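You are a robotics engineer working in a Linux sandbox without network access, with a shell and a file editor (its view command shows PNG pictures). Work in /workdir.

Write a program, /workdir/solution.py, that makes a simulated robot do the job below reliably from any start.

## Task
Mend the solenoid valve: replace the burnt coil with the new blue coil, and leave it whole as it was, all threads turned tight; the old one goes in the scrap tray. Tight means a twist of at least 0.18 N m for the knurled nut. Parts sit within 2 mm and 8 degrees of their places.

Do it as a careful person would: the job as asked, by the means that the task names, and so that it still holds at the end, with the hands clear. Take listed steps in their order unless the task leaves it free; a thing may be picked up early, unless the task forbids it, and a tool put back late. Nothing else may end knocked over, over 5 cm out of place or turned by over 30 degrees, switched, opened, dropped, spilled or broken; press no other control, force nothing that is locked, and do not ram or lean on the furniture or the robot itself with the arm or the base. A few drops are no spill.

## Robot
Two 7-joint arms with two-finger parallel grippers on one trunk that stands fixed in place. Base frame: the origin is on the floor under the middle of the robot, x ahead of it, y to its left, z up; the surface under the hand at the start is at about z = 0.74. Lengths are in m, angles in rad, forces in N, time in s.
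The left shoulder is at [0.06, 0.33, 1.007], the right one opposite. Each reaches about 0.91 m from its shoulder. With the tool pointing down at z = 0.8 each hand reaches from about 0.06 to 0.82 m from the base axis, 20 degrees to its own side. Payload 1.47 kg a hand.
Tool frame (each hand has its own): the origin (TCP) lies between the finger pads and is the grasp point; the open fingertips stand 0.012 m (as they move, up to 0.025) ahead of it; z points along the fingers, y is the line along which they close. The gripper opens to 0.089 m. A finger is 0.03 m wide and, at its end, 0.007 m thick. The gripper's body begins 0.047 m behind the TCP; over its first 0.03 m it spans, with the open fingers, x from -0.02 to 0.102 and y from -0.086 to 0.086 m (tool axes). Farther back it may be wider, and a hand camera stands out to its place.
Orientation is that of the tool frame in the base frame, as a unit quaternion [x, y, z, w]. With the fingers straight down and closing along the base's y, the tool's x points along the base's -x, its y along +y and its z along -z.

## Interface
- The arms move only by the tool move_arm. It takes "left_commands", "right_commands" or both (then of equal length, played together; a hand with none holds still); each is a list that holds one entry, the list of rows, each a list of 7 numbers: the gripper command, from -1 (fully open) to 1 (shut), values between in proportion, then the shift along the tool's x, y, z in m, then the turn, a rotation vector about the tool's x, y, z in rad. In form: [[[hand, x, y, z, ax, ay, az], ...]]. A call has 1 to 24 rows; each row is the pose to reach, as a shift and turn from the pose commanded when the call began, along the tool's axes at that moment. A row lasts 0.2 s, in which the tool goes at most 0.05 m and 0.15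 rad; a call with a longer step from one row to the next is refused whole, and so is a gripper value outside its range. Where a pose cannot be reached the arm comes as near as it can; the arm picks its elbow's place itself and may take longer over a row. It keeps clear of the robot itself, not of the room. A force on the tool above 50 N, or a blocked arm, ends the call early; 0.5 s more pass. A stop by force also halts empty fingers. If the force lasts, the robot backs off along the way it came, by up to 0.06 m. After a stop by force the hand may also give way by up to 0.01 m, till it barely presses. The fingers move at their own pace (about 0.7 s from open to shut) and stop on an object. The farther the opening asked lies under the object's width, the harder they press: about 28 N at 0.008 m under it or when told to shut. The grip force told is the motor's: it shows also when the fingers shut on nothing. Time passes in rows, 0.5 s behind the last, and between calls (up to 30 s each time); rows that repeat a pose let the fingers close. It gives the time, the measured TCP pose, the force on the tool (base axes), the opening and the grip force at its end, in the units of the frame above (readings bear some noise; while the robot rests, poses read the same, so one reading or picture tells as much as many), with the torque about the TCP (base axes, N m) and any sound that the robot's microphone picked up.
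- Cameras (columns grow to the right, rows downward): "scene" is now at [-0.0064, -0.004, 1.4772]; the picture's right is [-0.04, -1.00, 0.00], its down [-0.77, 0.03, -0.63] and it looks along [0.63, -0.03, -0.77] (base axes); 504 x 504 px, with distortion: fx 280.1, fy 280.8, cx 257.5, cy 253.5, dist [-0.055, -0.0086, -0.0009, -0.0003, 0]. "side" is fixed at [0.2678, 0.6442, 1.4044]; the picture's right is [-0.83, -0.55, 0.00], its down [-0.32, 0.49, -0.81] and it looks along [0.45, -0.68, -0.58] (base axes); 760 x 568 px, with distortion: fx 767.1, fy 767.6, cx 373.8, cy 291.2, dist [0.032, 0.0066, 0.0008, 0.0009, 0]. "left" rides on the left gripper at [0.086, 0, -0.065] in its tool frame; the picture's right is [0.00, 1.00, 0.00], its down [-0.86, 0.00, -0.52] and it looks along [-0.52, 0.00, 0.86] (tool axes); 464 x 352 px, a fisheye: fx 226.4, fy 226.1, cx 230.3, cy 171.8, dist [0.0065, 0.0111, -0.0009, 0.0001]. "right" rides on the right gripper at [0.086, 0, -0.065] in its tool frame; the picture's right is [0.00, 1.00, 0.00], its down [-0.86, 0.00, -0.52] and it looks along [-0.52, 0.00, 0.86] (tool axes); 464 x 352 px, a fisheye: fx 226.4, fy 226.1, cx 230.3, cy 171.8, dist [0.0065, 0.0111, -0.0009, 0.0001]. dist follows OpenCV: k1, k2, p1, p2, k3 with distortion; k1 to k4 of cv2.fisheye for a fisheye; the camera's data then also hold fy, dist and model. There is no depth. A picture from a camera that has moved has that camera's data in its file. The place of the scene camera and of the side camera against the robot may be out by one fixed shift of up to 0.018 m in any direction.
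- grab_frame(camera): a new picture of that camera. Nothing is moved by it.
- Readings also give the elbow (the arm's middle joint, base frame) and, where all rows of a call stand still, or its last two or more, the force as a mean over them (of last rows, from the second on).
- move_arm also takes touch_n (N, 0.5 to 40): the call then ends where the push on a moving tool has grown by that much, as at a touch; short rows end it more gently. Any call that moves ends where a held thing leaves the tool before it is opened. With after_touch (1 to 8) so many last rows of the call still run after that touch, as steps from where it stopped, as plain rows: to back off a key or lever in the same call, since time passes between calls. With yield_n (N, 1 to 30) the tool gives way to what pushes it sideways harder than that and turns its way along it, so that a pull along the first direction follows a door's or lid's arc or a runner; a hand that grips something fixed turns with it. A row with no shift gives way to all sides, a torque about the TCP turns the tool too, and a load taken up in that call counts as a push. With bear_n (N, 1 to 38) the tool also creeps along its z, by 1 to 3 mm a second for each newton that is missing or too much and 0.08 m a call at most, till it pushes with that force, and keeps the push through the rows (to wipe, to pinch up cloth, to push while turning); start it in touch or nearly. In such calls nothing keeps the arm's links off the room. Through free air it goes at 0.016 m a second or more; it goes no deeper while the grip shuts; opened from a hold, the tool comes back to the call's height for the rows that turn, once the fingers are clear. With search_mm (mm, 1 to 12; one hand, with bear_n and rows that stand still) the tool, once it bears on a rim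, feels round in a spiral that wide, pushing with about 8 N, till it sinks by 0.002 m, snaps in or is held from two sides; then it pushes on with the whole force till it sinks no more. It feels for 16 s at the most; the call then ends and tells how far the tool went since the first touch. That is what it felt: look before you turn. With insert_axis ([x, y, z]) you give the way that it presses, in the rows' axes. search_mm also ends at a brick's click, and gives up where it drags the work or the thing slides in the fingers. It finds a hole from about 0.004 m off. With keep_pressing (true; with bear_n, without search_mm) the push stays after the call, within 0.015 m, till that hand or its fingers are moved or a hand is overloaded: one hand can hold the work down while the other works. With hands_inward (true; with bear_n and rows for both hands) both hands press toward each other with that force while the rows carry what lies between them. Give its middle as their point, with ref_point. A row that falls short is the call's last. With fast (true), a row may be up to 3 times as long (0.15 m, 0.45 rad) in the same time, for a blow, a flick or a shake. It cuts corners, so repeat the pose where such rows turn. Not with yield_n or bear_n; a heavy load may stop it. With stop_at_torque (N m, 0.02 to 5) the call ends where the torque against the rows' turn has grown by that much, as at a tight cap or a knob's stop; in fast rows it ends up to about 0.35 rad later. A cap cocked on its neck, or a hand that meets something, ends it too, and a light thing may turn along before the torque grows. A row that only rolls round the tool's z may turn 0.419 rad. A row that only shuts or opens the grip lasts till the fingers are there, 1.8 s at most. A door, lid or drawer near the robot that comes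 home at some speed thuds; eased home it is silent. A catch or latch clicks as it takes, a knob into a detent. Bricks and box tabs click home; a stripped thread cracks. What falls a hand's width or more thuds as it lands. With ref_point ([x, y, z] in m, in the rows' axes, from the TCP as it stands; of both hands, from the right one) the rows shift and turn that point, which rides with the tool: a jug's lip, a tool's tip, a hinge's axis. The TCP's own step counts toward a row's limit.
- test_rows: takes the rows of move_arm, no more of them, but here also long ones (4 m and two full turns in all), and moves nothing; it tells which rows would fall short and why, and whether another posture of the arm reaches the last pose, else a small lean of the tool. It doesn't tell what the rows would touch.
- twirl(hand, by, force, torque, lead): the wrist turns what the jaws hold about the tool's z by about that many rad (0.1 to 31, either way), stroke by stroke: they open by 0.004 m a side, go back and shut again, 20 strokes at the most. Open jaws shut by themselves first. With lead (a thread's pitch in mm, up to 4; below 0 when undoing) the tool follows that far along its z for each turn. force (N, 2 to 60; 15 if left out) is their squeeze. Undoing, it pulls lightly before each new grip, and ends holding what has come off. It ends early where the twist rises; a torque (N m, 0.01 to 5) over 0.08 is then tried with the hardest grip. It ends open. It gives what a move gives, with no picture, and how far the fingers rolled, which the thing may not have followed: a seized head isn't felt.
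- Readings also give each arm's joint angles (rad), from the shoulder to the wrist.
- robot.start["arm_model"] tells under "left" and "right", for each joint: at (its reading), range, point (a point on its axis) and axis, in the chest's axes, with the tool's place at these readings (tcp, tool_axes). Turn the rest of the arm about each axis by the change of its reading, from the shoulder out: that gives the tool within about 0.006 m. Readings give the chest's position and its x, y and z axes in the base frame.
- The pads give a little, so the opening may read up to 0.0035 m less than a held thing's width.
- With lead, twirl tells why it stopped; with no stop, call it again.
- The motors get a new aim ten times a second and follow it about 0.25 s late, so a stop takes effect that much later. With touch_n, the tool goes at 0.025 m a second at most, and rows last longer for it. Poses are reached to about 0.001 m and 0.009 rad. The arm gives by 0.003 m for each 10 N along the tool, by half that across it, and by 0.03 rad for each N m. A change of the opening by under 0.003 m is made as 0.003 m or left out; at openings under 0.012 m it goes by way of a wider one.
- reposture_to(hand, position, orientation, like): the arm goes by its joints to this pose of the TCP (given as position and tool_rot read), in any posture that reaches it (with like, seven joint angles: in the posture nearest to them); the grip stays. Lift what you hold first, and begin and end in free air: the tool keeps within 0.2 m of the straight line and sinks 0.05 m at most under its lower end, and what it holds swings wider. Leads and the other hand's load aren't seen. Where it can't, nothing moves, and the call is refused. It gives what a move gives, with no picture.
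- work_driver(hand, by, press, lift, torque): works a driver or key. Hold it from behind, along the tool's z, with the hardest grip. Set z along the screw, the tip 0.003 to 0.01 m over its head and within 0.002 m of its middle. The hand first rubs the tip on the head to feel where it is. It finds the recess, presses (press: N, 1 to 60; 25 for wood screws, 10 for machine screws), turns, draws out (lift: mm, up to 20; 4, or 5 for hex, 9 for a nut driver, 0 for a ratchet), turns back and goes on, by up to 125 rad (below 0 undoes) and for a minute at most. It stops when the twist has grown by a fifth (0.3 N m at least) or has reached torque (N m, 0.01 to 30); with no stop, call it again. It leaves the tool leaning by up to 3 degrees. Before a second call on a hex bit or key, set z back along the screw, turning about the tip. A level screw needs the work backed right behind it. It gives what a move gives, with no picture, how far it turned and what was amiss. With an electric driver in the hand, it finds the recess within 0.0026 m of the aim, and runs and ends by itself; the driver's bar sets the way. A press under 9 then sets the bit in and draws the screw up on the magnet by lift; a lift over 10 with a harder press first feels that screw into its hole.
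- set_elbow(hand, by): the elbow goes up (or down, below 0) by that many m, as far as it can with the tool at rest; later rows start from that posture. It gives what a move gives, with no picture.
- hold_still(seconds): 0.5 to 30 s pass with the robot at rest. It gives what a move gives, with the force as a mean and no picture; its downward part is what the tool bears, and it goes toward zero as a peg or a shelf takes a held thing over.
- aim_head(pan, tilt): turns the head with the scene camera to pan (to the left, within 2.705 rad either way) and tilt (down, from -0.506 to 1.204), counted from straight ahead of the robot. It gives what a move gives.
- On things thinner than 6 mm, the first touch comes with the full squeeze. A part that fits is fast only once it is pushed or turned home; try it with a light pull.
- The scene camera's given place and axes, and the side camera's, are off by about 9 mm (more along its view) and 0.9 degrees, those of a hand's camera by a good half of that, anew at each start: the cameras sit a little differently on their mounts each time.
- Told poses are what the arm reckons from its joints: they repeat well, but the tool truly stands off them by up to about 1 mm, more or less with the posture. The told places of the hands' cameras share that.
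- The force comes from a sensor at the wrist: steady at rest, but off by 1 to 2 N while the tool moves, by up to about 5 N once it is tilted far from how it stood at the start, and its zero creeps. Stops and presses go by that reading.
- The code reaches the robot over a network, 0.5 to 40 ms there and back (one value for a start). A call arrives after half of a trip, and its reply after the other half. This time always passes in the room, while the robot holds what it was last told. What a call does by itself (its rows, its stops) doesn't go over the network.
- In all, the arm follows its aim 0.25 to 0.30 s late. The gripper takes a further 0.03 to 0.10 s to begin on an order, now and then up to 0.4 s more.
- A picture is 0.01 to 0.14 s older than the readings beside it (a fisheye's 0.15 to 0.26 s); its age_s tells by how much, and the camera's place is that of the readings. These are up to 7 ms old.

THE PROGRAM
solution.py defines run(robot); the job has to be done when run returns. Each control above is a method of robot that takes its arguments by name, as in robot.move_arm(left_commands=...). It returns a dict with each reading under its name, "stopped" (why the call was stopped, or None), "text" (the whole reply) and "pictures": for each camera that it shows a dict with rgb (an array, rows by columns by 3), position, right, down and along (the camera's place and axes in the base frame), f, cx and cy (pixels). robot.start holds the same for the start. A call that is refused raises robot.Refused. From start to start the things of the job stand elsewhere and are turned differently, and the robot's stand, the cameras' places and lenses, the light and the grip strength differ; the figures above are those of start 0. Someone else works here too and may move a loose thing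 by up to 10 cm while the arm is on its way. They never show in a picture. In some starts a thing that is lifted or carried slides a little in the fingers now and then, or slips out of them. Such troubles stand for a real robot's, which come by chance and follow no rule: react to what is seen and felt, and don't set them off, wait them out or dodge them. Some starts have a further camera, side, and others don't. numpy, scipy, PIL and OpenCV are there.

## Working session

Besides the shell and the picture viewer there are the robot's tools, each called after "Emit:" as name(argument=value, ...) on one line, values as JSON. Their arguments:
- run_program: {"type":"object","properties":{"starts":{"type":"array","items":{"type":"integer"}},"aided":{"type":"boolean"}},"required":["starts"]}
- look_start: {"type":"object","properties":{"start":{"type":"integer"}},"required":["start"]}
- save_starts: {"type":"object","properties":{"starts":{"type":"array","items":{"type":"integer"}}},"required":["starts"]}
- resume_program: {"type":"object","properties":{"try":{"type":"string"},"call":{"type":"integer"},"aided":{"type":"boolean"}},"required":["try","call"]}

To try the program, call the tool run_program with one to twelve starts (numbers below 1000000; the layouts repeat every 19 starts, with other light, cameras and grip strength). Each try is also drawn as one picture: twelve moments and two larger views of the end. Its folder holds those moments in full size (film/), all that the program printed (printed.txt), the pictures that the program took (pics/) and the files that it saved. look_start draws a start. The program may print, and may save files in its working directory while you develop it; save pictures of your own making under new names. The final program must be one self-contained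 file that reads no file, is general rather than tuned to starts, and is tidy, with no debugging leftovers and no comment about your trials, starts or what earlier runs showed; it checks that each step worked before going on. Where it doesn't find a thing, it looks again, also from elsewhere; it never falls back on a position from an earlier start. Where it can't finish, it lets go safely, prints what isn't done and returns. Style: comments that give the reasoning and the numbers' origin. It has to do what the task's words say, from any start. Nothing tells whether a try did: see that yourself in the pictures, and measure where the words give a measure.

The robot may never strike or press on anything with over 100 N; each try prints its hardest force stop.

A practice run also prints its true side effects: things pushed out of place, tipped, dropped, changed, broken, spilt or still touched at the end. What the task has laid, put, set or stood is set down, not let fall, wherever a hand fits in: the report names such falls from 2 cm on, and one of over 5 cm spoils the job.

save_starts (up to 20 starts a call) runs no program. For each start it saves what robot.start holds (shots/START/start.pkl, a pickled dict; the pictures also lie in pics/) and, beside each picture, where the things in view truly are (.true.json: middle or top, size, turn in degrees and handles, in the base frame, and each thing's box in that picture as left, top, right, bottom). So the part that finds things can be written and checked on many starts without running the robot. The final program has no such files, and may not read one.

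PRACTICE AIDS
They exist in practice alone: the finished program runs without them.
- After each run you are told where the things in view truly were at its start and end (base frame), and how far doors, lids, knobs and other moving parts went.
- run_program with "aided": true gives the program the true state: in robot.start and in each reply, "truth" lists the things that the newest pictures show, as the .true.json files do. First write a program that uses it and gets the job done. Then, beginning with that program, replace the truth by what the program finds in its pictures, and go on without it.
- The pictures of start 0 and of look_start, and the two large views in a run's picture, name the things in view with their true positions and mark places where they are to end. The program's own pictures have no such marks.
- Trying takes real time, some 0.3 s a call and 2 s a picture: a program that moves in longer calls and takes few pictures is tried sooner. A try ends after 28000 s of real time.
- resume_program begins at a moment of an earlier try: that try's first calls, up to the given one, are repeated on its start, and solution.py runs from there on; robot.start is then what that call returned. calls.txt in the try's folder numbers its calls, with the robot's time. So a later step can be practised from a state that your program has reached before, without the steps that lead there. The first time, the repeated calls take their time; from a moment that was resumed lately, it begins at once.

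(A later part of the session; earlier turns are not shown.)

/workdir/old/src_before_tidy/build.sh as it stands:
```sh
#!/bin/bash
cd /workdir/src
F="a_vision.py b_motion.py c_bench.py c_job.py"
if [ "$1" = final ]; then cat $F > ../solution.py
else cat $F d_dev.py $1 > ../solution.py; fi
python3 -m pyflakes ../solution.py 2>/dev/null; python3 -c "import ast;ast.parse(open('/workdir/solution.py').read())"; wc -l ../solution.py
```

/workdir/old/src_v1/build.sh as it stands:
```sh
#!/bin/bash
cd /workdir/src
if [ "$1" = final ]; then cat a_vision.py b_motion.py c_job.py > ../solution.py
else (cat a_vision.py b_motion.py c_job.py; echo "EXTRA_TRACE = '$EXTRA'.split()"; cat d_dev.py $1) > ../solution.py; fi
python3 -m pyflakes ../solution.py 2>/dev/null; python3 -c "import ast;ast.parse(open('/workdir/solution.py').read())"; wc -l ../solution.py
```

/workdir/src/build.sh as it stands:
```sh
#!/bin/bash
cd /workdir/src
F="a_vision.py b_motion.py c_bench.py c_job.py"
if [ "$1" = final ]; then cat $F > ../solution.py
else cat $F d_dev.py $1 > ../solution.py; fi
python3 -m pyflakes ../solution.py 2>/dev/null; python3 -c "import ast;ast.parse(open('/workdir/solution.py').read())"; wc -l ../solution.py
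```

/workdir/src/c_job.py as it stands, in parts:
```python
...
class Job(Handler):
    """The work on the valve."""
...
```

Emit:
run_program(starts=[3030,2045,2046,2048], aided=true)

```text
start 3030: the program ran to its end; ended at 1370 s after 1002 calls; force stops 0; side effects: none; picture: runs/052_start3030/film.png
truly, at the start (base frame, m): grey coil middle [0.62, 0.201, 0.801], turned -90.0 degrees; blue coil middle [0.504, 0.099, 0.761], turned -88.0 degrees; clamp bridge middle [0.627, 0.165, 0.838], turned -90.0 degrees; knurled nut middle [0.627, 0.201, 0.84], turned -90.0 degrees; knurled nut middle [0.627, 0.129, 0.84], turned -90.0 degrees; burnt coil middle [0.62, 0.129, 0.801], turned -90.0 degrees; scrap tray inside top [0.627, -0.179, 0.744], turned -83.0 degrees; ribbed parts board middle [0.627, 0.395, 0.75], turned -90.0 degrees
truly, at the end (base frame, m): grey coil middle [0.62, 0.201, 0.801], turned -90.0 degrees; blue coil middle [0.62, 0.129, 0.801], turned -89.0 degrees; clamp bridge middle [0.627, 0.165, 0.838], turned -91.0 degrees; knurled nut middle [0.627, 0.201, 0.84], turned -45.0 degrees; knurled nut middle [0.627, 0.129, 0.84], turned -1.0 degrees; burnt coil middle [0.623, -0.174, 0.765], turned -111.0 degrees; scrap tray inside top [0.627, -0.179, 0.744], turned -83.0 degrees; ribbed parts board middle [0.627, 0.395, 0.75], turned -90.0 degrees; scrap tray middle [0.627, -0.179, 0.755], turned -83.0 degrees
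put seal ring bridge True
put nut tray True
The valve is mended.

start 2045: the program ran to its end; ended at 1333 s after 959 calls; force stops 0; side effects: none; picture: runs/052_start2045/film.png
truly, at the start (base frame, m): grey coil middle [0.57, 0.201, 0.801], turned -90.0 degrees; blue coil middle [0.668, 0.145, 0.761], turned -76.0 degrees; clamp bridge middle [0.577, 0.165, 0.838], turned -90.0 degrees; knurled nut middle [0.577, 0.201, 0.84], turned -90.0 degrees; knurled nut middle [0.577, 0.129, 0.84], turned -90.0 degrees; burnt coil middle [0.57, 0.129, 0.801], turned -90.0 degrees; scrap tray inside top [0.46, -0.022, 0.744], turned -56.0 degrees; ribbed parts board middle [0.577, 0.395, 0.75], turned -90.0 degrees; scrap tray middle [0.46, -0.022, 0.755], turned -56.0 degrees
truly, at the end (base frame, m): grey coil middle [0.57, 0.201, 0.801], turned -90.0 degrees; blue coil middle [0.571, 0.129, 0.801], turned -89.0 degrees; clamp bridge middle [0.578, 0.165, 0.838], turned -90.0 degrees; knurled nut middle [0.577, 0.201, 0.84], turned -52.0 degrees; knurled nut middle [0.577, 0.129, 0.84], turned 62.0 degrees; burnt coil middle [0.459, -0.02, 0.765], turned -120.0 degrees; scrap tray inside top [0.459, -0.022, 0.744], turned -56.0 degrees; ribbed parts board middle [0.577, 0.395, 0.75], turned -90.0 degrees
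put seal ring bridge True
put nut tray True
The valve is mended.

start 2046: the program ran to its end; ended at 1566 s after 1124 calls; force stops 0; side effects: none; picture: runs/052_start2046/film.png
truly, at the start (base frame, m): grey coil middle [0.62, 0.251, 0.801], turned -90.0 degrees; blue coil middle [0.689, 0.129, 0.761], turned 160.0 degrees; clamp bridge middle [0.627, 0.215, 0.838], turned -90.0 degrees; knurled nut middle [0.627, 0.251, 0.84], turned -90.0 degrees; knurled nut middle [0.627, 0.179, 0.84], turned -90.0 degrees; burnt coil middle [0.62, 0.179, 0.801], turned -90.0 degrees; scrap tray inside top [0.584, -0.07, 0.744], turned -52.0 degrees; ribbed parts board middle [0.627, 0.445, 0.75], turned -90.0 degrees; scrap tray middle [0.584, -0.07, 0.755], turned -52.0 degrees
truly, at the end (base frame, m): grey coil middle [0.62, 0.251, 0.801], turned -90.0 degrees; blue coil middle [0.621, 0.179, 0.801], turned -90.0 degrees; clamp bridge middle [0.628, 0.215, 0.838], turned -90.0 degrees; knurled nut middle [0.627, 0.251, 0.84], turned -48.0 degrees; knurled nut middle [0.627, 0.179, 0.84], turned -13.0 degrees; burnt coil middle [0.581, -0.069, 0.765], turned -105.0 degrees; scrap tray inside top [0.587, -0.074, 0.744], turned -52.0 degrees; ribbed parts board middle [0.627, 0.445, 0.75], turned -90.0 degrees; scrap tray middle [0.587, -0.074, 0.755], turned -52.0 degrees
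Trying again: the nut slipped out of the fingers.
put nut bridge True
put seal ring tray True
The valve is mended.

start 2048: the program ran to its end; ended at 1487 s after 1024 calls; force stops 0; side effects: none; picture: runs/052_start2048/film.png
truly, at the start (base frame, m): grey coil middle [0.57, 0.201, 0.801], turned -90.0 degrees; blue coil middle [0.614, 0.003, 0.761], turned -108.0 degrees; clamp bridge middle [0.577, 0.165, 0.838], turned -90.0 degrees; knurled nut middle [0.577, 0.201, 0.84], turned -90.0 degrees; knurled nut middle [0.577, 0.129, 0.84], turned -90.0 degrees; burnt coil middle [0.57, 0.129, 0.801], turned -90.0 degrees; scrap tray inside top [0.433, 0.013, 0.744], turned 71.0 degrees; scrap tray middle [0.433, 0.013, 0.755], turned 71.0 degrees; ribbed parts board middle [0.577, 0.395, 0.75], turned -90.0 degrees
truly, at the end (base frame, m): grey coil middle [0.57, 0.201, 0.801], turned -90.0 degrees; blue coil middle [0.57, 0.13, 0.801], turned -88.0 degrees; clamp bridge middle [0.577, 0.165, 0.838], turned -90.0 degrees; knurled nut middle [0.577, 0.201, 0.84], turned 97.0 degrees; knurled nut middle [0.577, 0.129, 0.84], turned 59.0 degrees; burnt coil middle [0.428, 0.016, 0.765], turned -120.0 degrees; scrap tray inside top [0.433, 0.013, 0.744], turned 71.0 degrees; ribbed parts board middle [0.577, 0.395, 0.75], turned -90.0 degrees
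put nut bridge True
put seal ring tray True
The valve is mended.
```

```bash
cd /workdir; cat > dev/slack.py <<'E'


# the first two twists are said to have failed, without being made
_twist, _fail = Job.twist, [1, 1]
Job.twist = lambda self, nut: False if _fail and _fail.pop() else _twist(self, nut)
E
src/build.sh ../dev/slack.py
```

```text
1845 ../solution.py
```

Emit:
run_program(starts=[2049,2050], aided=true)

```text
start 2049: the program ran to its end; ended at 1605 s after 1128 calls; force stops 0; side effects: none; picture: runs/053_start2049/film.png
truly, at the start (base frame, m): grey coil middle [0.67, 0.251, 0.801], turned -90.0 degrees; blue coil middle [0.665, 0.058, 0.761], turned 102.0 degrees; clamp bridge middle [0.677, 0.215, 0.838], turned -90.0 degrees; knurled nut middle [0.677, 0.251, 0.84], turned -90.0 degrees; knurled nut middle [0.677, 0.179, 0.84], turned -90.0 degrees; burnt coil middle [0.67, 0.179, 0.801], turned -90.0 degrees; scrap tray inside top [0.617, -0.091, 0.744], turned -101.0 degrees; ribbed parts board middle [0.677, 0.445, 0.75], turned -90.0 degrees; scrap tray middle [0.617, -0.091, 0.755], turned -101.0 degrees
truly, at the end (base frame, m): grey coil middle [0.67, 0.251, 0.801], turned -90.0 degrees; blue coil middle [0.67, 0.179, 0.801], turned -88.0 degrees; clamp bridge middle [0.678, 0.215, 0.838], turned -90.0 degrees; knurled nut middle [0.677, 0.251, 0.84], turned -59.0 degrees; knurled nut middle [0.677, 0.179, 0.84], turned 115.0 degrees; burnt coil middle [0.61, -0.085, 0.765], turned -105.0 degrees; scrap tray inside top [0.617, -0.091, 0.744], turned -101.0 degrees; ribbed parts board middle [0.677, 0.445, 0.75], turned -90.0 degrees; scrap tray middle [0.617, -0.091, 0.755], turned -101.0 degrees
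Trying again: the nut does not get tight.
The valve is mended.

start 2050: the program ran to its end; ended at 1615 s after 1146 calls; force stops 0; side effects: none; picture: runs/053_start2050/film.png
truly, at the start (base frame, m): grey coil middle [0.57, 0.151, 0.801], turned -90.0 degrees; blue coil middle [0.639, 0.017, 0.761], turned -108.0 degrees; clamp bridge middle [0.577, 0.115, 0.838], turned -90.0 degrees; knurled nut middle [0.577, 0.151, 0.84], turned -90.0 degrees; knurled nut middle [0.577, 0.079, 0.84], turned -90.0 degrees; burnt coil middle [0.57, 0.079, 0.801], turned -90.0 degrees; scrap tray inside top [0.468, -0.074, 0.744], turned -119.0 degrees; scrap tray middle [0.468, -0.074, 0.755], turned -119.0 degrees; ribbed parts board middle [0.577, 0.345, 0.75], turned -90.0 degrees; valve leaflet middle [0.872, 0.145, 0.873], turned -96.0 degrees
truly, at the end (base frame, m): grey coil middle [0.57, 0.151, 0.801], turned -90.0 degrees; blue coil middle [0.57, 0.079, 0.801], turned -90.0 degrees; clamp bridge middle [0.578, 0.116, 0.838], turned -90.0 degrees; knurled nut middle [0.577, 0.151, 0.84], turned -30.0 degrees; knurled nut middle [0.577, 0.079, 0.84], turned 146.0 degrees; burnt coil middle [0.456, -0.076, 0.765], turned -105.0 degrees; scrap tray inside top [0.468, -0.074, 0.744], turned -119.0 degrees; ribbed parts board middle [0.577, 0.345, 0.75], turned -90.0 degrees; scrap tray middle [0.468, -0.074, 0.755], turned -119.0 degrees
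Trying again: the nut does not get tight.
The valve is mended.
```

```bash
cd /workdir; src/build.sh final; python3 dev/lint.py | grep -v "self$"; grep -n -i -E "truth|open\(|pickle|trial|debug|imwrite" solution.py; cp solution.py old/final_054.py; md5sum solution.py
```

```text
1677 ../solution.py
long []
d03b60de5d2b9b4353f469dd347e267d  solution.py
```

Emit:
run_program(starts=[3033,3034,3035,3036,3037,3038,3039,3040,3041,3042,3043,3044])

```text
start 3033: the program ran to its end; ended at 1123 s after 819 calls; force stops 0; side effects: none; picture: runs/054_start3033/film.png
truly, at the start (base frame, m): grey coil middle [0.57, 0.201, 0.801], turned -90.0 degrees; blue coil middle [0.668, 0.145, 0.761], turned -76.0 degrees; clamp bridge middle [0.577, 0.165, 0.838], turned -90.0 degrees; knurled nut middle [0.577, 0.201, 0.84], turned -90.0 degrees; knurled nut middle [0.577, 0.129, 0.84], turned -90.0 degrees; burnt coil middle [0.57, 0.129, 0.801], turned -90.0 degrees; scrap tray inside top [0.46, -0.022, 0.744], turned -56.0 degrees; scrap tray middle [0.46, -0.022, 0.755], turned -56.0 degrees; ribbed parts board middle [0.577, 0.395, 0.75], turned -90.0 degrees
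truly, at the end (base frame, m): grey coil middle [0.57, 0.201, 0.801], turned -90.0 degrees; blue coil middle [0.571, 0.129, 0.801], turned -89.0 degrees; clamp bridge middle [0.577, 0.165, 0.838], turned -90.0 degrees; knurled nut middle [0.577, 0.201, 0.84], turned -44.0 degrees; knurled nut middle [0.577, 0.129, 0.84], turned -30.0 degrees; burnt coil middle [0.458, -0.021, 0.765], turned -120.0 degrees; scrap tray inside top [0.46, -0.022, 0.744], turned -56.0 degrees; ribbed parts board middle [0.577, 0.395, 0.75], turned -90.0 degrees
The valve is mended.

start 3034: the program ran to its end; ended at 1121 s after 800 calls; force stops 0; side effects: none; picture: runs/054_start3034/film.png
truly, at the start (base frame, m): grey coil middle [0.62, 0.251, 0.801], turned -90.0 degrees; blue coil middle [0.689, 0.129, 0.761], turned 160.0 degrees; clamp bridge middle [0.627, 0.215, 0.838], turned -90.0 degrees; knurled nut middle [0.627, 0.251, 0.84], turned -90.0 degrees; knurled nut middle [0.627, 0.179, 0.84], turned -90.0 degrees; burnt coil middle [0.62, 0.179, 0.801], turned -90.0 degrees; scrap tray inside top [0.584, -0.07, 0.744], turned -52.0 degrees; ribbed parts board middle [0.627, 0.445, 0.75], turned -90.0 degrees; scrap tray middle [0.584, -0.07, 0.755], turned -52.0 degrees; valve leaflet middle [0.872, 0.317, 0.873], turned -79.0 degrees
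truly, at the end (base frame, m): grey coil middle [0.62, 0.251, 0.801], turned -90.0 degrees; blue coil middle [0.62, 0.179, 0.801], turned -89.0 degrees; clamp bridge middle [0.628, 0.216, 0.838], turned -90.0 degrees; knurled nut middle [0.627, 0.251, 0.84], turned -49.0 degrees; knurled nut middle [0.627, 0.179, 0.84], turned 43.0 degrees; burnt coil middle [0.585, -0.069, 0.765], turned -105.0 degrees; scrap tray inside top [0.584, -0.07, 0.744], turned -52.0 degrees; ribbed parts board middle [0.627, 0.445, 0.75], turned -90.0 degrees; scrap tray middle [0.584, -0.07, 0.755], turned -52.0 degrees
The valve is mended.

start 3035: the program ran to its end; ended at 1208 s after 856 calls; force stops 0; side effects: none; picture: runs/054_start3035/film.png
truly, at the start (base frame, m): grey coil middle [0.57, 0.151, 0.801], turned -90.0 degrees; blue coil middle [0.698, -0.036, 0.761], turned 155.0 degrees; clamp bridge middle [0.577, 0.115, 0.838], turned -90.0 degrees; knurled nut middle [0.577, 0.151, 0.84], turned -90.0 degrees; knurled nut middle [0.577, 0.079, 0.84], turned -90.0 degrees; burnt coil middle [0.57, 0.079, 0.801], turned -90.0 degrees; scrap tray inside top [0.618, -0.178, 0.744], turned -88.0 degrees; ribbed parts board middle [0.577, 0.345, 0.75], turned -90.0 degrees; scrap tray middle [0.618, -0.178, 0.755], turned -88.0 degrees
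truly, at the end (base frame, m): grey coil middle [0.57, 0.151, 0.801], turned -90.0 degrees; blue coil middle [0.57, 0.079, 0.801], turned -90.0 degrees; clamp bridge middle [0.577, 0.115, 0.838], turned -91.0 degrees; knurled nut middle [0.577, 0.151, 0.84], turned -40.0 degrees; knurled nut middle [0.577, 0.079, 0.84], turned -34.0 degrees; burnt coil middle [0.607, -0.175, 0.765], turned -120.0 degrees; scrap tray inside top [0.618, -0.178, 0.744], turned -88.0 degrees; ribbed parts board middle [0.577, 0.345, 0.75], turned -90.0 degrees; scrap tray middle [0.618, -0.178, 0.755], turned -88.0 degrees
The valve is mended.

start 3036: the program ran to its end; ended at 1226 s after 860 calls; force stops 0; side effects: none; picture: runs/054_start3036/film.png
truly, at the start (base frame, m): grey coil middle [0.57, 0.201, 0.801], turned -90.0 degrees; blue coil middle [0.614, 0.003, 0.761], turned -108.0 degrees; clamp bridge middle [0.577, 0.165, 0.838], turned -90.0 degrees; knurled nut middle [0.577, 0.201, 0.84], turned -90.0 degrees; knurled nut middle [0.577, 0.129, 0.84], turned -90.0 degrees; burnt coil middle [0.57, 0.129, 0.801], turned -90.0 degrees; scrap tray inside top [0.433, 0.013, 0.744], turned 71.0 degrees; scrap tray middle [0.433, 0.013, 0.755], turned 71.0 degrees; ribbed parts board middle [0.577, 0.395, 0.75], turned -90.0 degrees
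truly, at the end (base frame, m): grey coil middle [0.57, 0.201, 0.801], turned -90.0 degrees; blue coil middle [0.57, 0.129, 0.801], turned -89.0 degrees; clamp bridge middle [0.577, 0.165, 0.838], turned -90.0 degrees; knurled nut middle [0.577, 0.201, 0.84], turned -52.0 degrees; knurled nut middle [0.577, 0.129, 0.84], turned -27.0 degrees; burnt coil middle [0.43, 0.018, 0.765], turned -120.0 degrees; scrap tray inside top [0.433, 0.013, 0.744], turned 71.0 degrees; ribbed parts board middle [0.577, 0.395, 0.75], turned -90.0 degrees
Trying again: the bridge was missed by the fingers.
The valve is mended.

start 3037: the program ran to its end; ended at 1109 s after 806 calls; force stops 0; side effects: none; picture: runs/054_start3037/film.png
truly, at the start (base frame, m): grey coil middle [0.67, 0.251, 0.801], turned -90.0 degrees; blue coil middle [0.665, 0.059, 0.761], turned 102.0 degrees; clamp bridge middle [0.677, 0.215, 0.838], turned -90.0 degrees; knurled nut middle [0.677, 0.251, 0.84], turned -90.0 degrees; knurled nut middle [0.677, 0.179, 0.84], turned -90.0 degrees; burnt coil middle [0.67, 0.179, 0.801], turned -90.0 degrees; scrap tray inside top [0.617, -0.091, 0.744], turned -101.0 degrees; scrap tray middle [0.617, -0.091, 0.755], turned -101.0 degrees
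truly, at the end (base frame, m): grey coil middle [0.67, 0.251, 0.801], turned -90.0 degrees; blue coil middle [0.67, 0.18, 0.801], turned -88.0 degrees; clamp bridge middle [0.677, 0.215, 0.838], turned -90.0 degrees; knurled nut middle [0.677, 0.251, 0.84], turned -49.0 degrees; knurled nut middle [0.677, 0.179, 0.84], turned -35.0 degrees; burnt coil middle [0.613, -0.093, 0.765], turned -105.0 degrees; scrap tray inside top [0.617, -0.091, 0.744], turned -101.0 degrees; ribbed parts board middle [0.677, 0.445, 0.75], turned -90.0 degrees; scrap tray middle [0.617, -0.091, 0.755], turned -101.0 degrees
The valve is mended.

start 3038: the program ran to its end; ended at 1183 s after 864 calls; force stops 0; side effects: none; picture: runs/054_start3038/film.png
truly, at the start (base frame, m): grey coil middle [0.57, 0.151, 0.801], turned -90.0 degrees; blue coil middle [0.639, 0.017, 0.761], turned -108.0 degrees; clamp bridge middle [0.577, 0.115, 0.838], turned -90.0 degrees; knurled nut middle [0.577, 0.151, 0.84], turned -90.0 degrees; knurled nut middle [0.577, 0.079, 0.84], turned -90.0 degrees; burnt coil middle [0.57, 0.079, 0.801], turned -90.0 degrees; scrap tray inside top [0.468, -0.073, 0.744], turned -119.0 degrees; scrap tray middle [0.468, -0.073, 0.755], turned -119.0 degrees; ribbed parts board middle [0.577, 0.345, 0.75], turned -90.0 degrees
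truly, at the end (base frame, m): grey coil middle [0.57, 0.151, 0.801], turned -90.0 degrees; blue coil middle [0.57, 0.08, 0.801], turned -89.0 degrees; clamp bridge middle [0.577, 0.115, 0.838], turned -90.0 degrees; knurled nut middle [0.577, 0.151, 0.84], turned 88.0 degrees; knurled nut middle [0.577, 0.079, 0.84], turned 59.0 degrees; burnt coil middle [0.461, -0.075, 0.765], turned -105.0 degrees; scrap tray inside top [0.468, -0.073, 0.744], turned -119.0 degrees; ribbed parts board middle [0.577, 0.345, 0.75], turned -90.0 degrees; scrap tray middle [0.468, -0.073, 0.755], turned -119.0 degrees
The valve is mended.

start 3039: the program ran to its end; ended at 1211 s after 855 calls; force stops 0; side effects: none; picture: runs/054_start3039/film.png
truly, at the start (base frame, m): grey coil middle [0.62, 0.101, 0.801], turned -90.0 degrees; blue coil middle [0.713, 0.046, 0.761], turned -30.0 degrees; clamp bridge middle [0.627, 0.065, 0.838], turned -90.0 degrees; knurled nut middle [0.627, 0.101, 0.84], turned -90.0 degrees; knurled nut middle [0.627, 0.029, 0.84], turned -90.0 degrees; burnt coil middle [0.62, 0.029, 0.801], turned -90.0 degrees; scrap tray inside top [0.475, -0.105, 0.744], turned -57.0 degrees; scrap tray middle [0.475, -0.105, 0.755], turned -57.0 degrees; ribbed parts board middle [0.627, 0.295, 0.75], turned -90.0 degrees
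truly, at the end (base frame, m): grey coil middle [0.62, 0.101, 0.801], turned -90.0 degrees; blue coil middle [0.62, 0.029, 0.801], turned -90.0 degrees; clamp bridge middle [0.627, 0.065, 0.838], turned -90.0 degrees; knurled nut middle [0.627, 0.101, 0.84], turned -39.0 degrees; knurled nut middle [0.627, 0.029, 0.84], turned 58.0 degrees; burnt coil middle [0.47, -0.104, 0.765], turned -105.0 degrees; scrap tray inside top [0.475, -0.105, 0.744], turned -57.0 degrees; ribbed parts board middle [0.627, 0.295, 0.75], turned -90.0 degrees; scrap tray middle [0.475, -0.105, 0.755], turned -57.0 degrees
The valve is mended.

start 3040: the program ran to its end; ended at 1098 s after 800 calls; force stops 0; side effects: none; picture: runs/054_start3040/film.png
truly, at the start (base frame, m): grey coil middle [0.62, 0.151, 0.801], turned -90.0 degrees; blue coil middle [0.716, 0.081, 0.761], turned 28.0 degrees; clamp bridge middle [0.627, 0.115, 0.838], turned -90.0 degrees; knurled nut middle [0.627, 0.151, 0.84], turned -90.0 degrees; knurled nut middle [0.627, 0.079, 0.84], turned -90.0 degrees; burnt coil middle [0.62, 0.079, 0.801], turned -90.0 degrees; scrap tray inside top [0.61, -0.075, 0.744], turned -111.0 degrees; ribbed parts board middle [0.627, 0.345, 0.75], turned -90.0 degrees; scrap tray middle [0.61, -0.075, 0.755], turned -111.0 degrees
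truly, at the end (base frame, m): grey coil middle [0.62, 0.151, 0.801], turned -90.0 degrees; blue coil middle [0.621, 0.079, 0.801], turned -91.0 degrees; clamp bridge middle [0.627, 0.115, 0.838], turned -90.0 degrees; knurled nut middle [0.627, 0.151, 0.84], turned -36.0 degrees; knurled nut middle [0.627, 0.079, 0.84], turned -28.0 degrees; burnt coil middle [0.611, -0.073, 0.765], turned -90.0 degrees; scrap tray inside top [0.61, -0.075, 0.744], turned -111.0 degrees; ribbed parts board middle [0.627, 0.345, 0.75], turned -90.0 degrees; scrap tray middle [0.61, -0.075, 0.755], turned -111.0 degrees
The valve is mended.

start 3041: the program ran to its end; ended at 1144 s after 827 calls; force stops 0; side effects: none; picture: runs/054_start3041/film.png
truly, at the start (base frame, m): grey coil middle [0.62, 0.201, 0.801], turned -90.0 degrees; blue coil middle [0.687, 0.003, 0.761], turned -109.0 degrees; clamp bridge middle [0.627, 0.165, 0.838], turned -90.0 degrees; knurled nut middle [0.627, 0.201, 0.84], turned -90.0 degrees; knurled nut middle [0.627, 0.129, 0.84], turned -90.0 degrees; burnt coil middle [0.62, 0.129, 0.801], turned -90.0 degrees; scrap tray inside top [0.561, -0.16, 0.744], turned -83.0 degrees; scrap tray middle [0.561, -0.16, 0.755], turned -83.0 degrees
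truly, at the end (base frame, m): grey coil middle [0.62, 0.201, 0.801], turned -90.0 degrees; blue coil middle [0.62, 0.129, 0.801], turned -88.0 degrees; clamp bridge middle [0.628, 0.165, 0.838], turned -90.0 degrees; knurled nut middle [0.627, 0.201, 0.84], turned -54.0 degrees; knurled nut middle [0.627, 0.129, 0.84], turned 41.0 degrees; burnt coil middle [0.562, -0.149, 0.765], turned -120.0 degrees; scrap tray inside top [0.561, -0.16, 0.744], turned -83.0 degrees; ribbed parts board middle [0.627, 0.395, 0.75], turned -90.0 degrees; scrap tray middle [0.561, -0.16, 0.755], turned -83.0 degrees
The valve is mended.

start 3042: the program ran to its end; ended at 1254 s after 869 calls; force stops 0; side effects: none; picture: runs/054_start3042/film.png
truly, at the start (base frame, m): grey coil middle [0.67, 0.051, 0.801], turned -90.0 degrees; blue coil middle [0.701, -0.168, 0.761], turned 50.0 degrees; clamp bridge middle [0.677, 0.015, 0.838], turned -90.0 degrees; knurled nut middle [0.677, 0.051, 0.84], turned -90.0 degrees; knurled nut middle [0.677, -0.021, 0.84], turned -90.0 degrees; burnt coil middle [0.67, -0.021, 0.801], turned -90.0 degrees; scrap tray inside top [0.568, -0.242, 0.744], turned -89.0 degrees; scrap tray middle [0.568, -0.242, 0.755], turned -89.0 degrees; ribbed parts board middle [0.677, 0.245, 0.75], turned -90.0 degrees
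truly, at the end (base frame, m): grey coil middle [0.67, 0.051, 0.801], turned -90.0 degrees; blue coil middle [0.67, -0.021, 0.801], turned -91.0 degrees; clamp bridge middle [0.677, 0.015, 0.838], turned -90.0 degrees; knurled nut middle [0.677, 0.051, 0.84], turned -31.0 degrees; knurled nut middle [0.677, -0.021, 0.84], turned 2.0 degrees; burnt coil middle [0.565, -0.242, 0.765], turned -75.0 degrees; scrap tray inside top [0.568, -0.242, 0.744], turned -89.0 degrees; scrap tray middle [0.568, -0.242, 0.755], turned -89.0 degrees; ribbed parts board middle [0.677, 0.245, 0.75], turned -90.0 degrees
Trying again: the burnt coil slipped out of the fingers.
The valve is mended.

start 3043: the program ran to its end; ended at 1191 s after 899 calls; force stops 1, the hardest at 50 N; side effects: none; picture: runs/054_start3043/film.png
truly, at the start (base frame, m): grey coil middle [0.57, 0.101, 0.801], turned -90.0 degrees; blue coil middle [0.447, 0.031, 0.761], turned 175.0 degrees; clamp bridge middle [0.577, 0.065, 0.838], turned -90.0 degrees; knurled nut middle [0.577, 0.101, 0.84], turned -90.0 degrees; knurled nut middle [0.577, 0.029, 0.84], turned -90.0 degrees; burnt coil middle [0.57, 0.029, 0.801], turned -90.0 degrees; scrap tray inside top [0.581, -0.215, 0.744], turned -97.0 degrees; scrap tray middle [0.581, -0.215, 0.755], turned -97.0 degrees; ribbed parts board middle [0.577, 0.295, 0.75], turned -90.0 degrees
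truly, at the end (base frame, m): grey coil middle [0.571, 0.101, 0.801], turned -91.0 degrees; blue coil middle [0.57, 0.03, 0.801], turned -90.0 degrees; clamp bridge middle [0.577, 0.065, 0.838], turned -91.0 degrees; knurled nut middle [0.577, 0.101, 0.84], turned -38.0 degrees; knurled nut middle [0.577, 0.029, 0.84], turned -13.0 degrees; burnt coil middle [0.577, -0.219, 0.765], turned -105.0 degrees; scrap tray inside top [0.581, -0.215, 0.744], turned -97.0 degrees; ribbed parts board middle [0.577, 0.295, 0.75], turned -90.0 degrees; scrap tray middle [0.581, -0.215, 0.755], turned -97.0 degrees
The valve is mended.

start 3044: the program ran to its end; ended at 1138 s after 824 calls; force stops 0; side effects: none; picture: runs/054_start3044/film.png
truly, at the start (base frame, m): grey coil middle [0.62, 0.201, 0.801], turned -90.0 degrees; blue coil middle [0.728, 0.176, 0.761], turned 154.0 degrees; clamp bridge middle [0.627, 0.165, 0.838], turned -90.0 degrees; knurled nut middle [0.627, 0.201, 0.84], turned -90.0 degrees; knurled nut middle [0.627, 0.129, 0.84], turned -90.0 degrees; burnt coil middle [0.62, 0.129, 0.801], turned -90.0 degrees; scrap tray inside top [0.547, -0.047, 0.744], turned -64.0 degrees; scrap tray middle [0.547, -0.047, 0.755], turned -64.0 degrees; ribbed parts board middle [0.627, 0.395, 0.75], turned -90.0 degrees
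truly, at the end (base frame, m): grey coil middle [0.62, 0.201, 0.801], turned -90.0 degrees; blue coil middle [0.62, 0.129, 0.801], turned -90.0 degrees; clamp bridge middle [0.627, 0.165, 0.838], turned -91.0 degrees; knurled nut middle [0.627, 0.201, 0.84], turned -42.0 degrees; knurled nut middle [0.627, 0.129, 0.84], turned -34.0 degrees; burnt coil middle [0.547, -0.038, 0.765], turned -105.0 degrees; scrap tray inside top [0.547, -0.047, 0.744], turned -64.0 degrees; ribbed parts board middle [0.627, 0.395, 0.75], turned -90.0 degrees; scrap tray middle [0.547, -0.047, 0.755], turned -64.0 degrees
The valve is mended.
```

```bash
cd /workdir; md5sum solution.py old/final_054.py; ls runs | tail -15; ls runs/054_start3043 | head; cat runs/054_start3043/printed.txt | tail -30; head -5 runs/054_start3043/calls.txt; grep -n -i "stop\|force" runs/054_start3043/calls.txt | head -40
```

```text
d03b60de5d2b9b4353f469dd347e267d  solution.py
d03b60de5d2b9b4353f469dd347e267d  old/final_054.py
052_start3030
053_start2049
053_start2050
054_start3033
054_start3034
054_start3035
054_start3036
054_start3037
054_start3038
054_start3039
054_start3040
054_start3041
054_start3042
054_start3043
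054_start3044
calls.txt
film
film.png
pics
printed.txt
solution.py
The valve is mended.
1 0.8 s move_arm
2 2.8 s reposture_to
3 3.5 s move_arm
4 5.9 s reposture_to
5 5.9 s grab_frame
```

```bash
cd /workdir; cat runs/054_start3036/printed.txt | tail; echo ----; cat runs/054_start3042/printed.txt | tail; cat dev/seq.py; cat dev/ps.py
```

```text
Trying again: the bridge was missed by the fingers.
The valve is mended.
----
Trying again: the burnt coil slipped out of the fingers.
The valve is mended.
import sys,glob,json,os,numpy as np
d=sys.argv[1]; lo,hi=(map(int,sys.argv[2:4]) if len(sys.argv)>2 else (64,9999))
out=[]
for f in sorted(glob.glob(d+'/pics/*.json')):
    n,cam=os.path.basename(f)[:-5].split('_')[:2]; j=json.load(open(f))
    if lo<=int(n)<=hi: out.append(f"{int(n)}{cam[0]}({j['position'][0]:.2f},{j['position'][1]:.2f},{j['position'][2]:.2f})")
print(' '.join(out))
import sys,glob,cv2,numpy as np
T=[]
for a in sys.argv[2:]:
    d,*ns=a.split(':')
    for n in ns:
        f=[f for f in glob.glob(f'/workdir/runs/{d}/pics/*.png') if int(f.split('/')[-1].split('_')[0])==int(n)][0]
        im=cv2.imread(f)[60:330,70:400].copy(); cv2.putText(im,f'{d[-4:]}:{n}',(4,16),0,.55,(0,255,255),1); T.append(im)
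c=int(sys.argv[1])
while len(T)%c: T.append(T[0]*0)
cv2.imwrite('/tmp/s1.png',np.vstack([np.hstack(T[i:i+c]) for i in range(0,len(T),c)]))
```

```bash
cd /workdir; wc -l runs/054_start30*/calls.txt; ls runs/054_start3043/film; python3 dev/seq.py runs/054_start3043; awk '{print $4}' runs/054_start3043/calls.txt | sort | uniq -c; awk 'NF>4' runs/054_start3043/calls.txt | head
```

```text
   819 runs/054_start3033/calls.txt
   800 runs/054_start3034/calls.txt
   856 runs/054_start3035/calls.txt
   860 runs/054_start3036/calls.txt
   806 runs/054_start3037/calls.txt
   864 runs/054_start3038/calls.txt
   855 runs/054_start3039/calls.txt
   800 runs/054_start3040/calls.txt
   827 runs/054_start3041/calls.txt
   869 runs/054_start3042/calls.txt
   899 runs/054_start3043/calls.txt
   824 runs/054_start3044/calls.txt
 10079 total
00_0s.png
01_39s.png
02_89s.png
03_116s.png
04_184s.png
05_287s.png
06_436s.png
07_570s.png
08_704s.png
09_823s.png
10_1014s.png
11_1191s.png
64r(0.66,0.09,0.96) 67r(0.60,-0.02,0.96) 71r(0.65,0.02,1.03) 75r(0.58,0.15,1.03) 78r(0.51,0.12,0.96) 82s(-0.02,-0.01,1.46) 83s(-0.02,-0.01,1.46) 86l(0.42,0.00,0.97) 91l(0.58,-0.06,0.96) 237l(0.58,0.02,0.96) 425r(0.57,-0.19,1.02) 430l(0.43,0.00,0.96) 434l(0.36,0.00,0.89) 446l(0.36,0.00,0.85) 450l(0.61,-0.05,0.97) 460l(0.61,-0.05,0.93) 464l(0.45,0.25,0.96) 468l(0.44,0.19,0.85) 476l(0.44,0.19,0.83) 480l(0.53,-0.05,0.95) 490l(0.53,-0.05,0.93) 494l(0.32,0.04,0.97) 498l(0.41,0.03,0.87) 509l(0.41,0.03,0.84) 513l(0.66,0.06,0.95) 524l(0.66,0.06,0.96) 527l(0.42,0.11,0.97) 531l(0.39,0.06,0.86) 544l(0.38,0.06,0.83) 548l(0.63,-0.04,0.95) 564l(0.58,-0.06,0.96) 663l(0.43,0.18,0.97) 667l(0.41,0.13,0.87) 680l(0.41,0.13,0.83) 685l(0.63,0.04,0.95) 700l(0.58,0.01,0.96) 797l(0.58,-0.06,0.95) 824l(0.58,0.01,0.96)
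     50 grab_frame
    841 move_arm
      8 reposture_to
```

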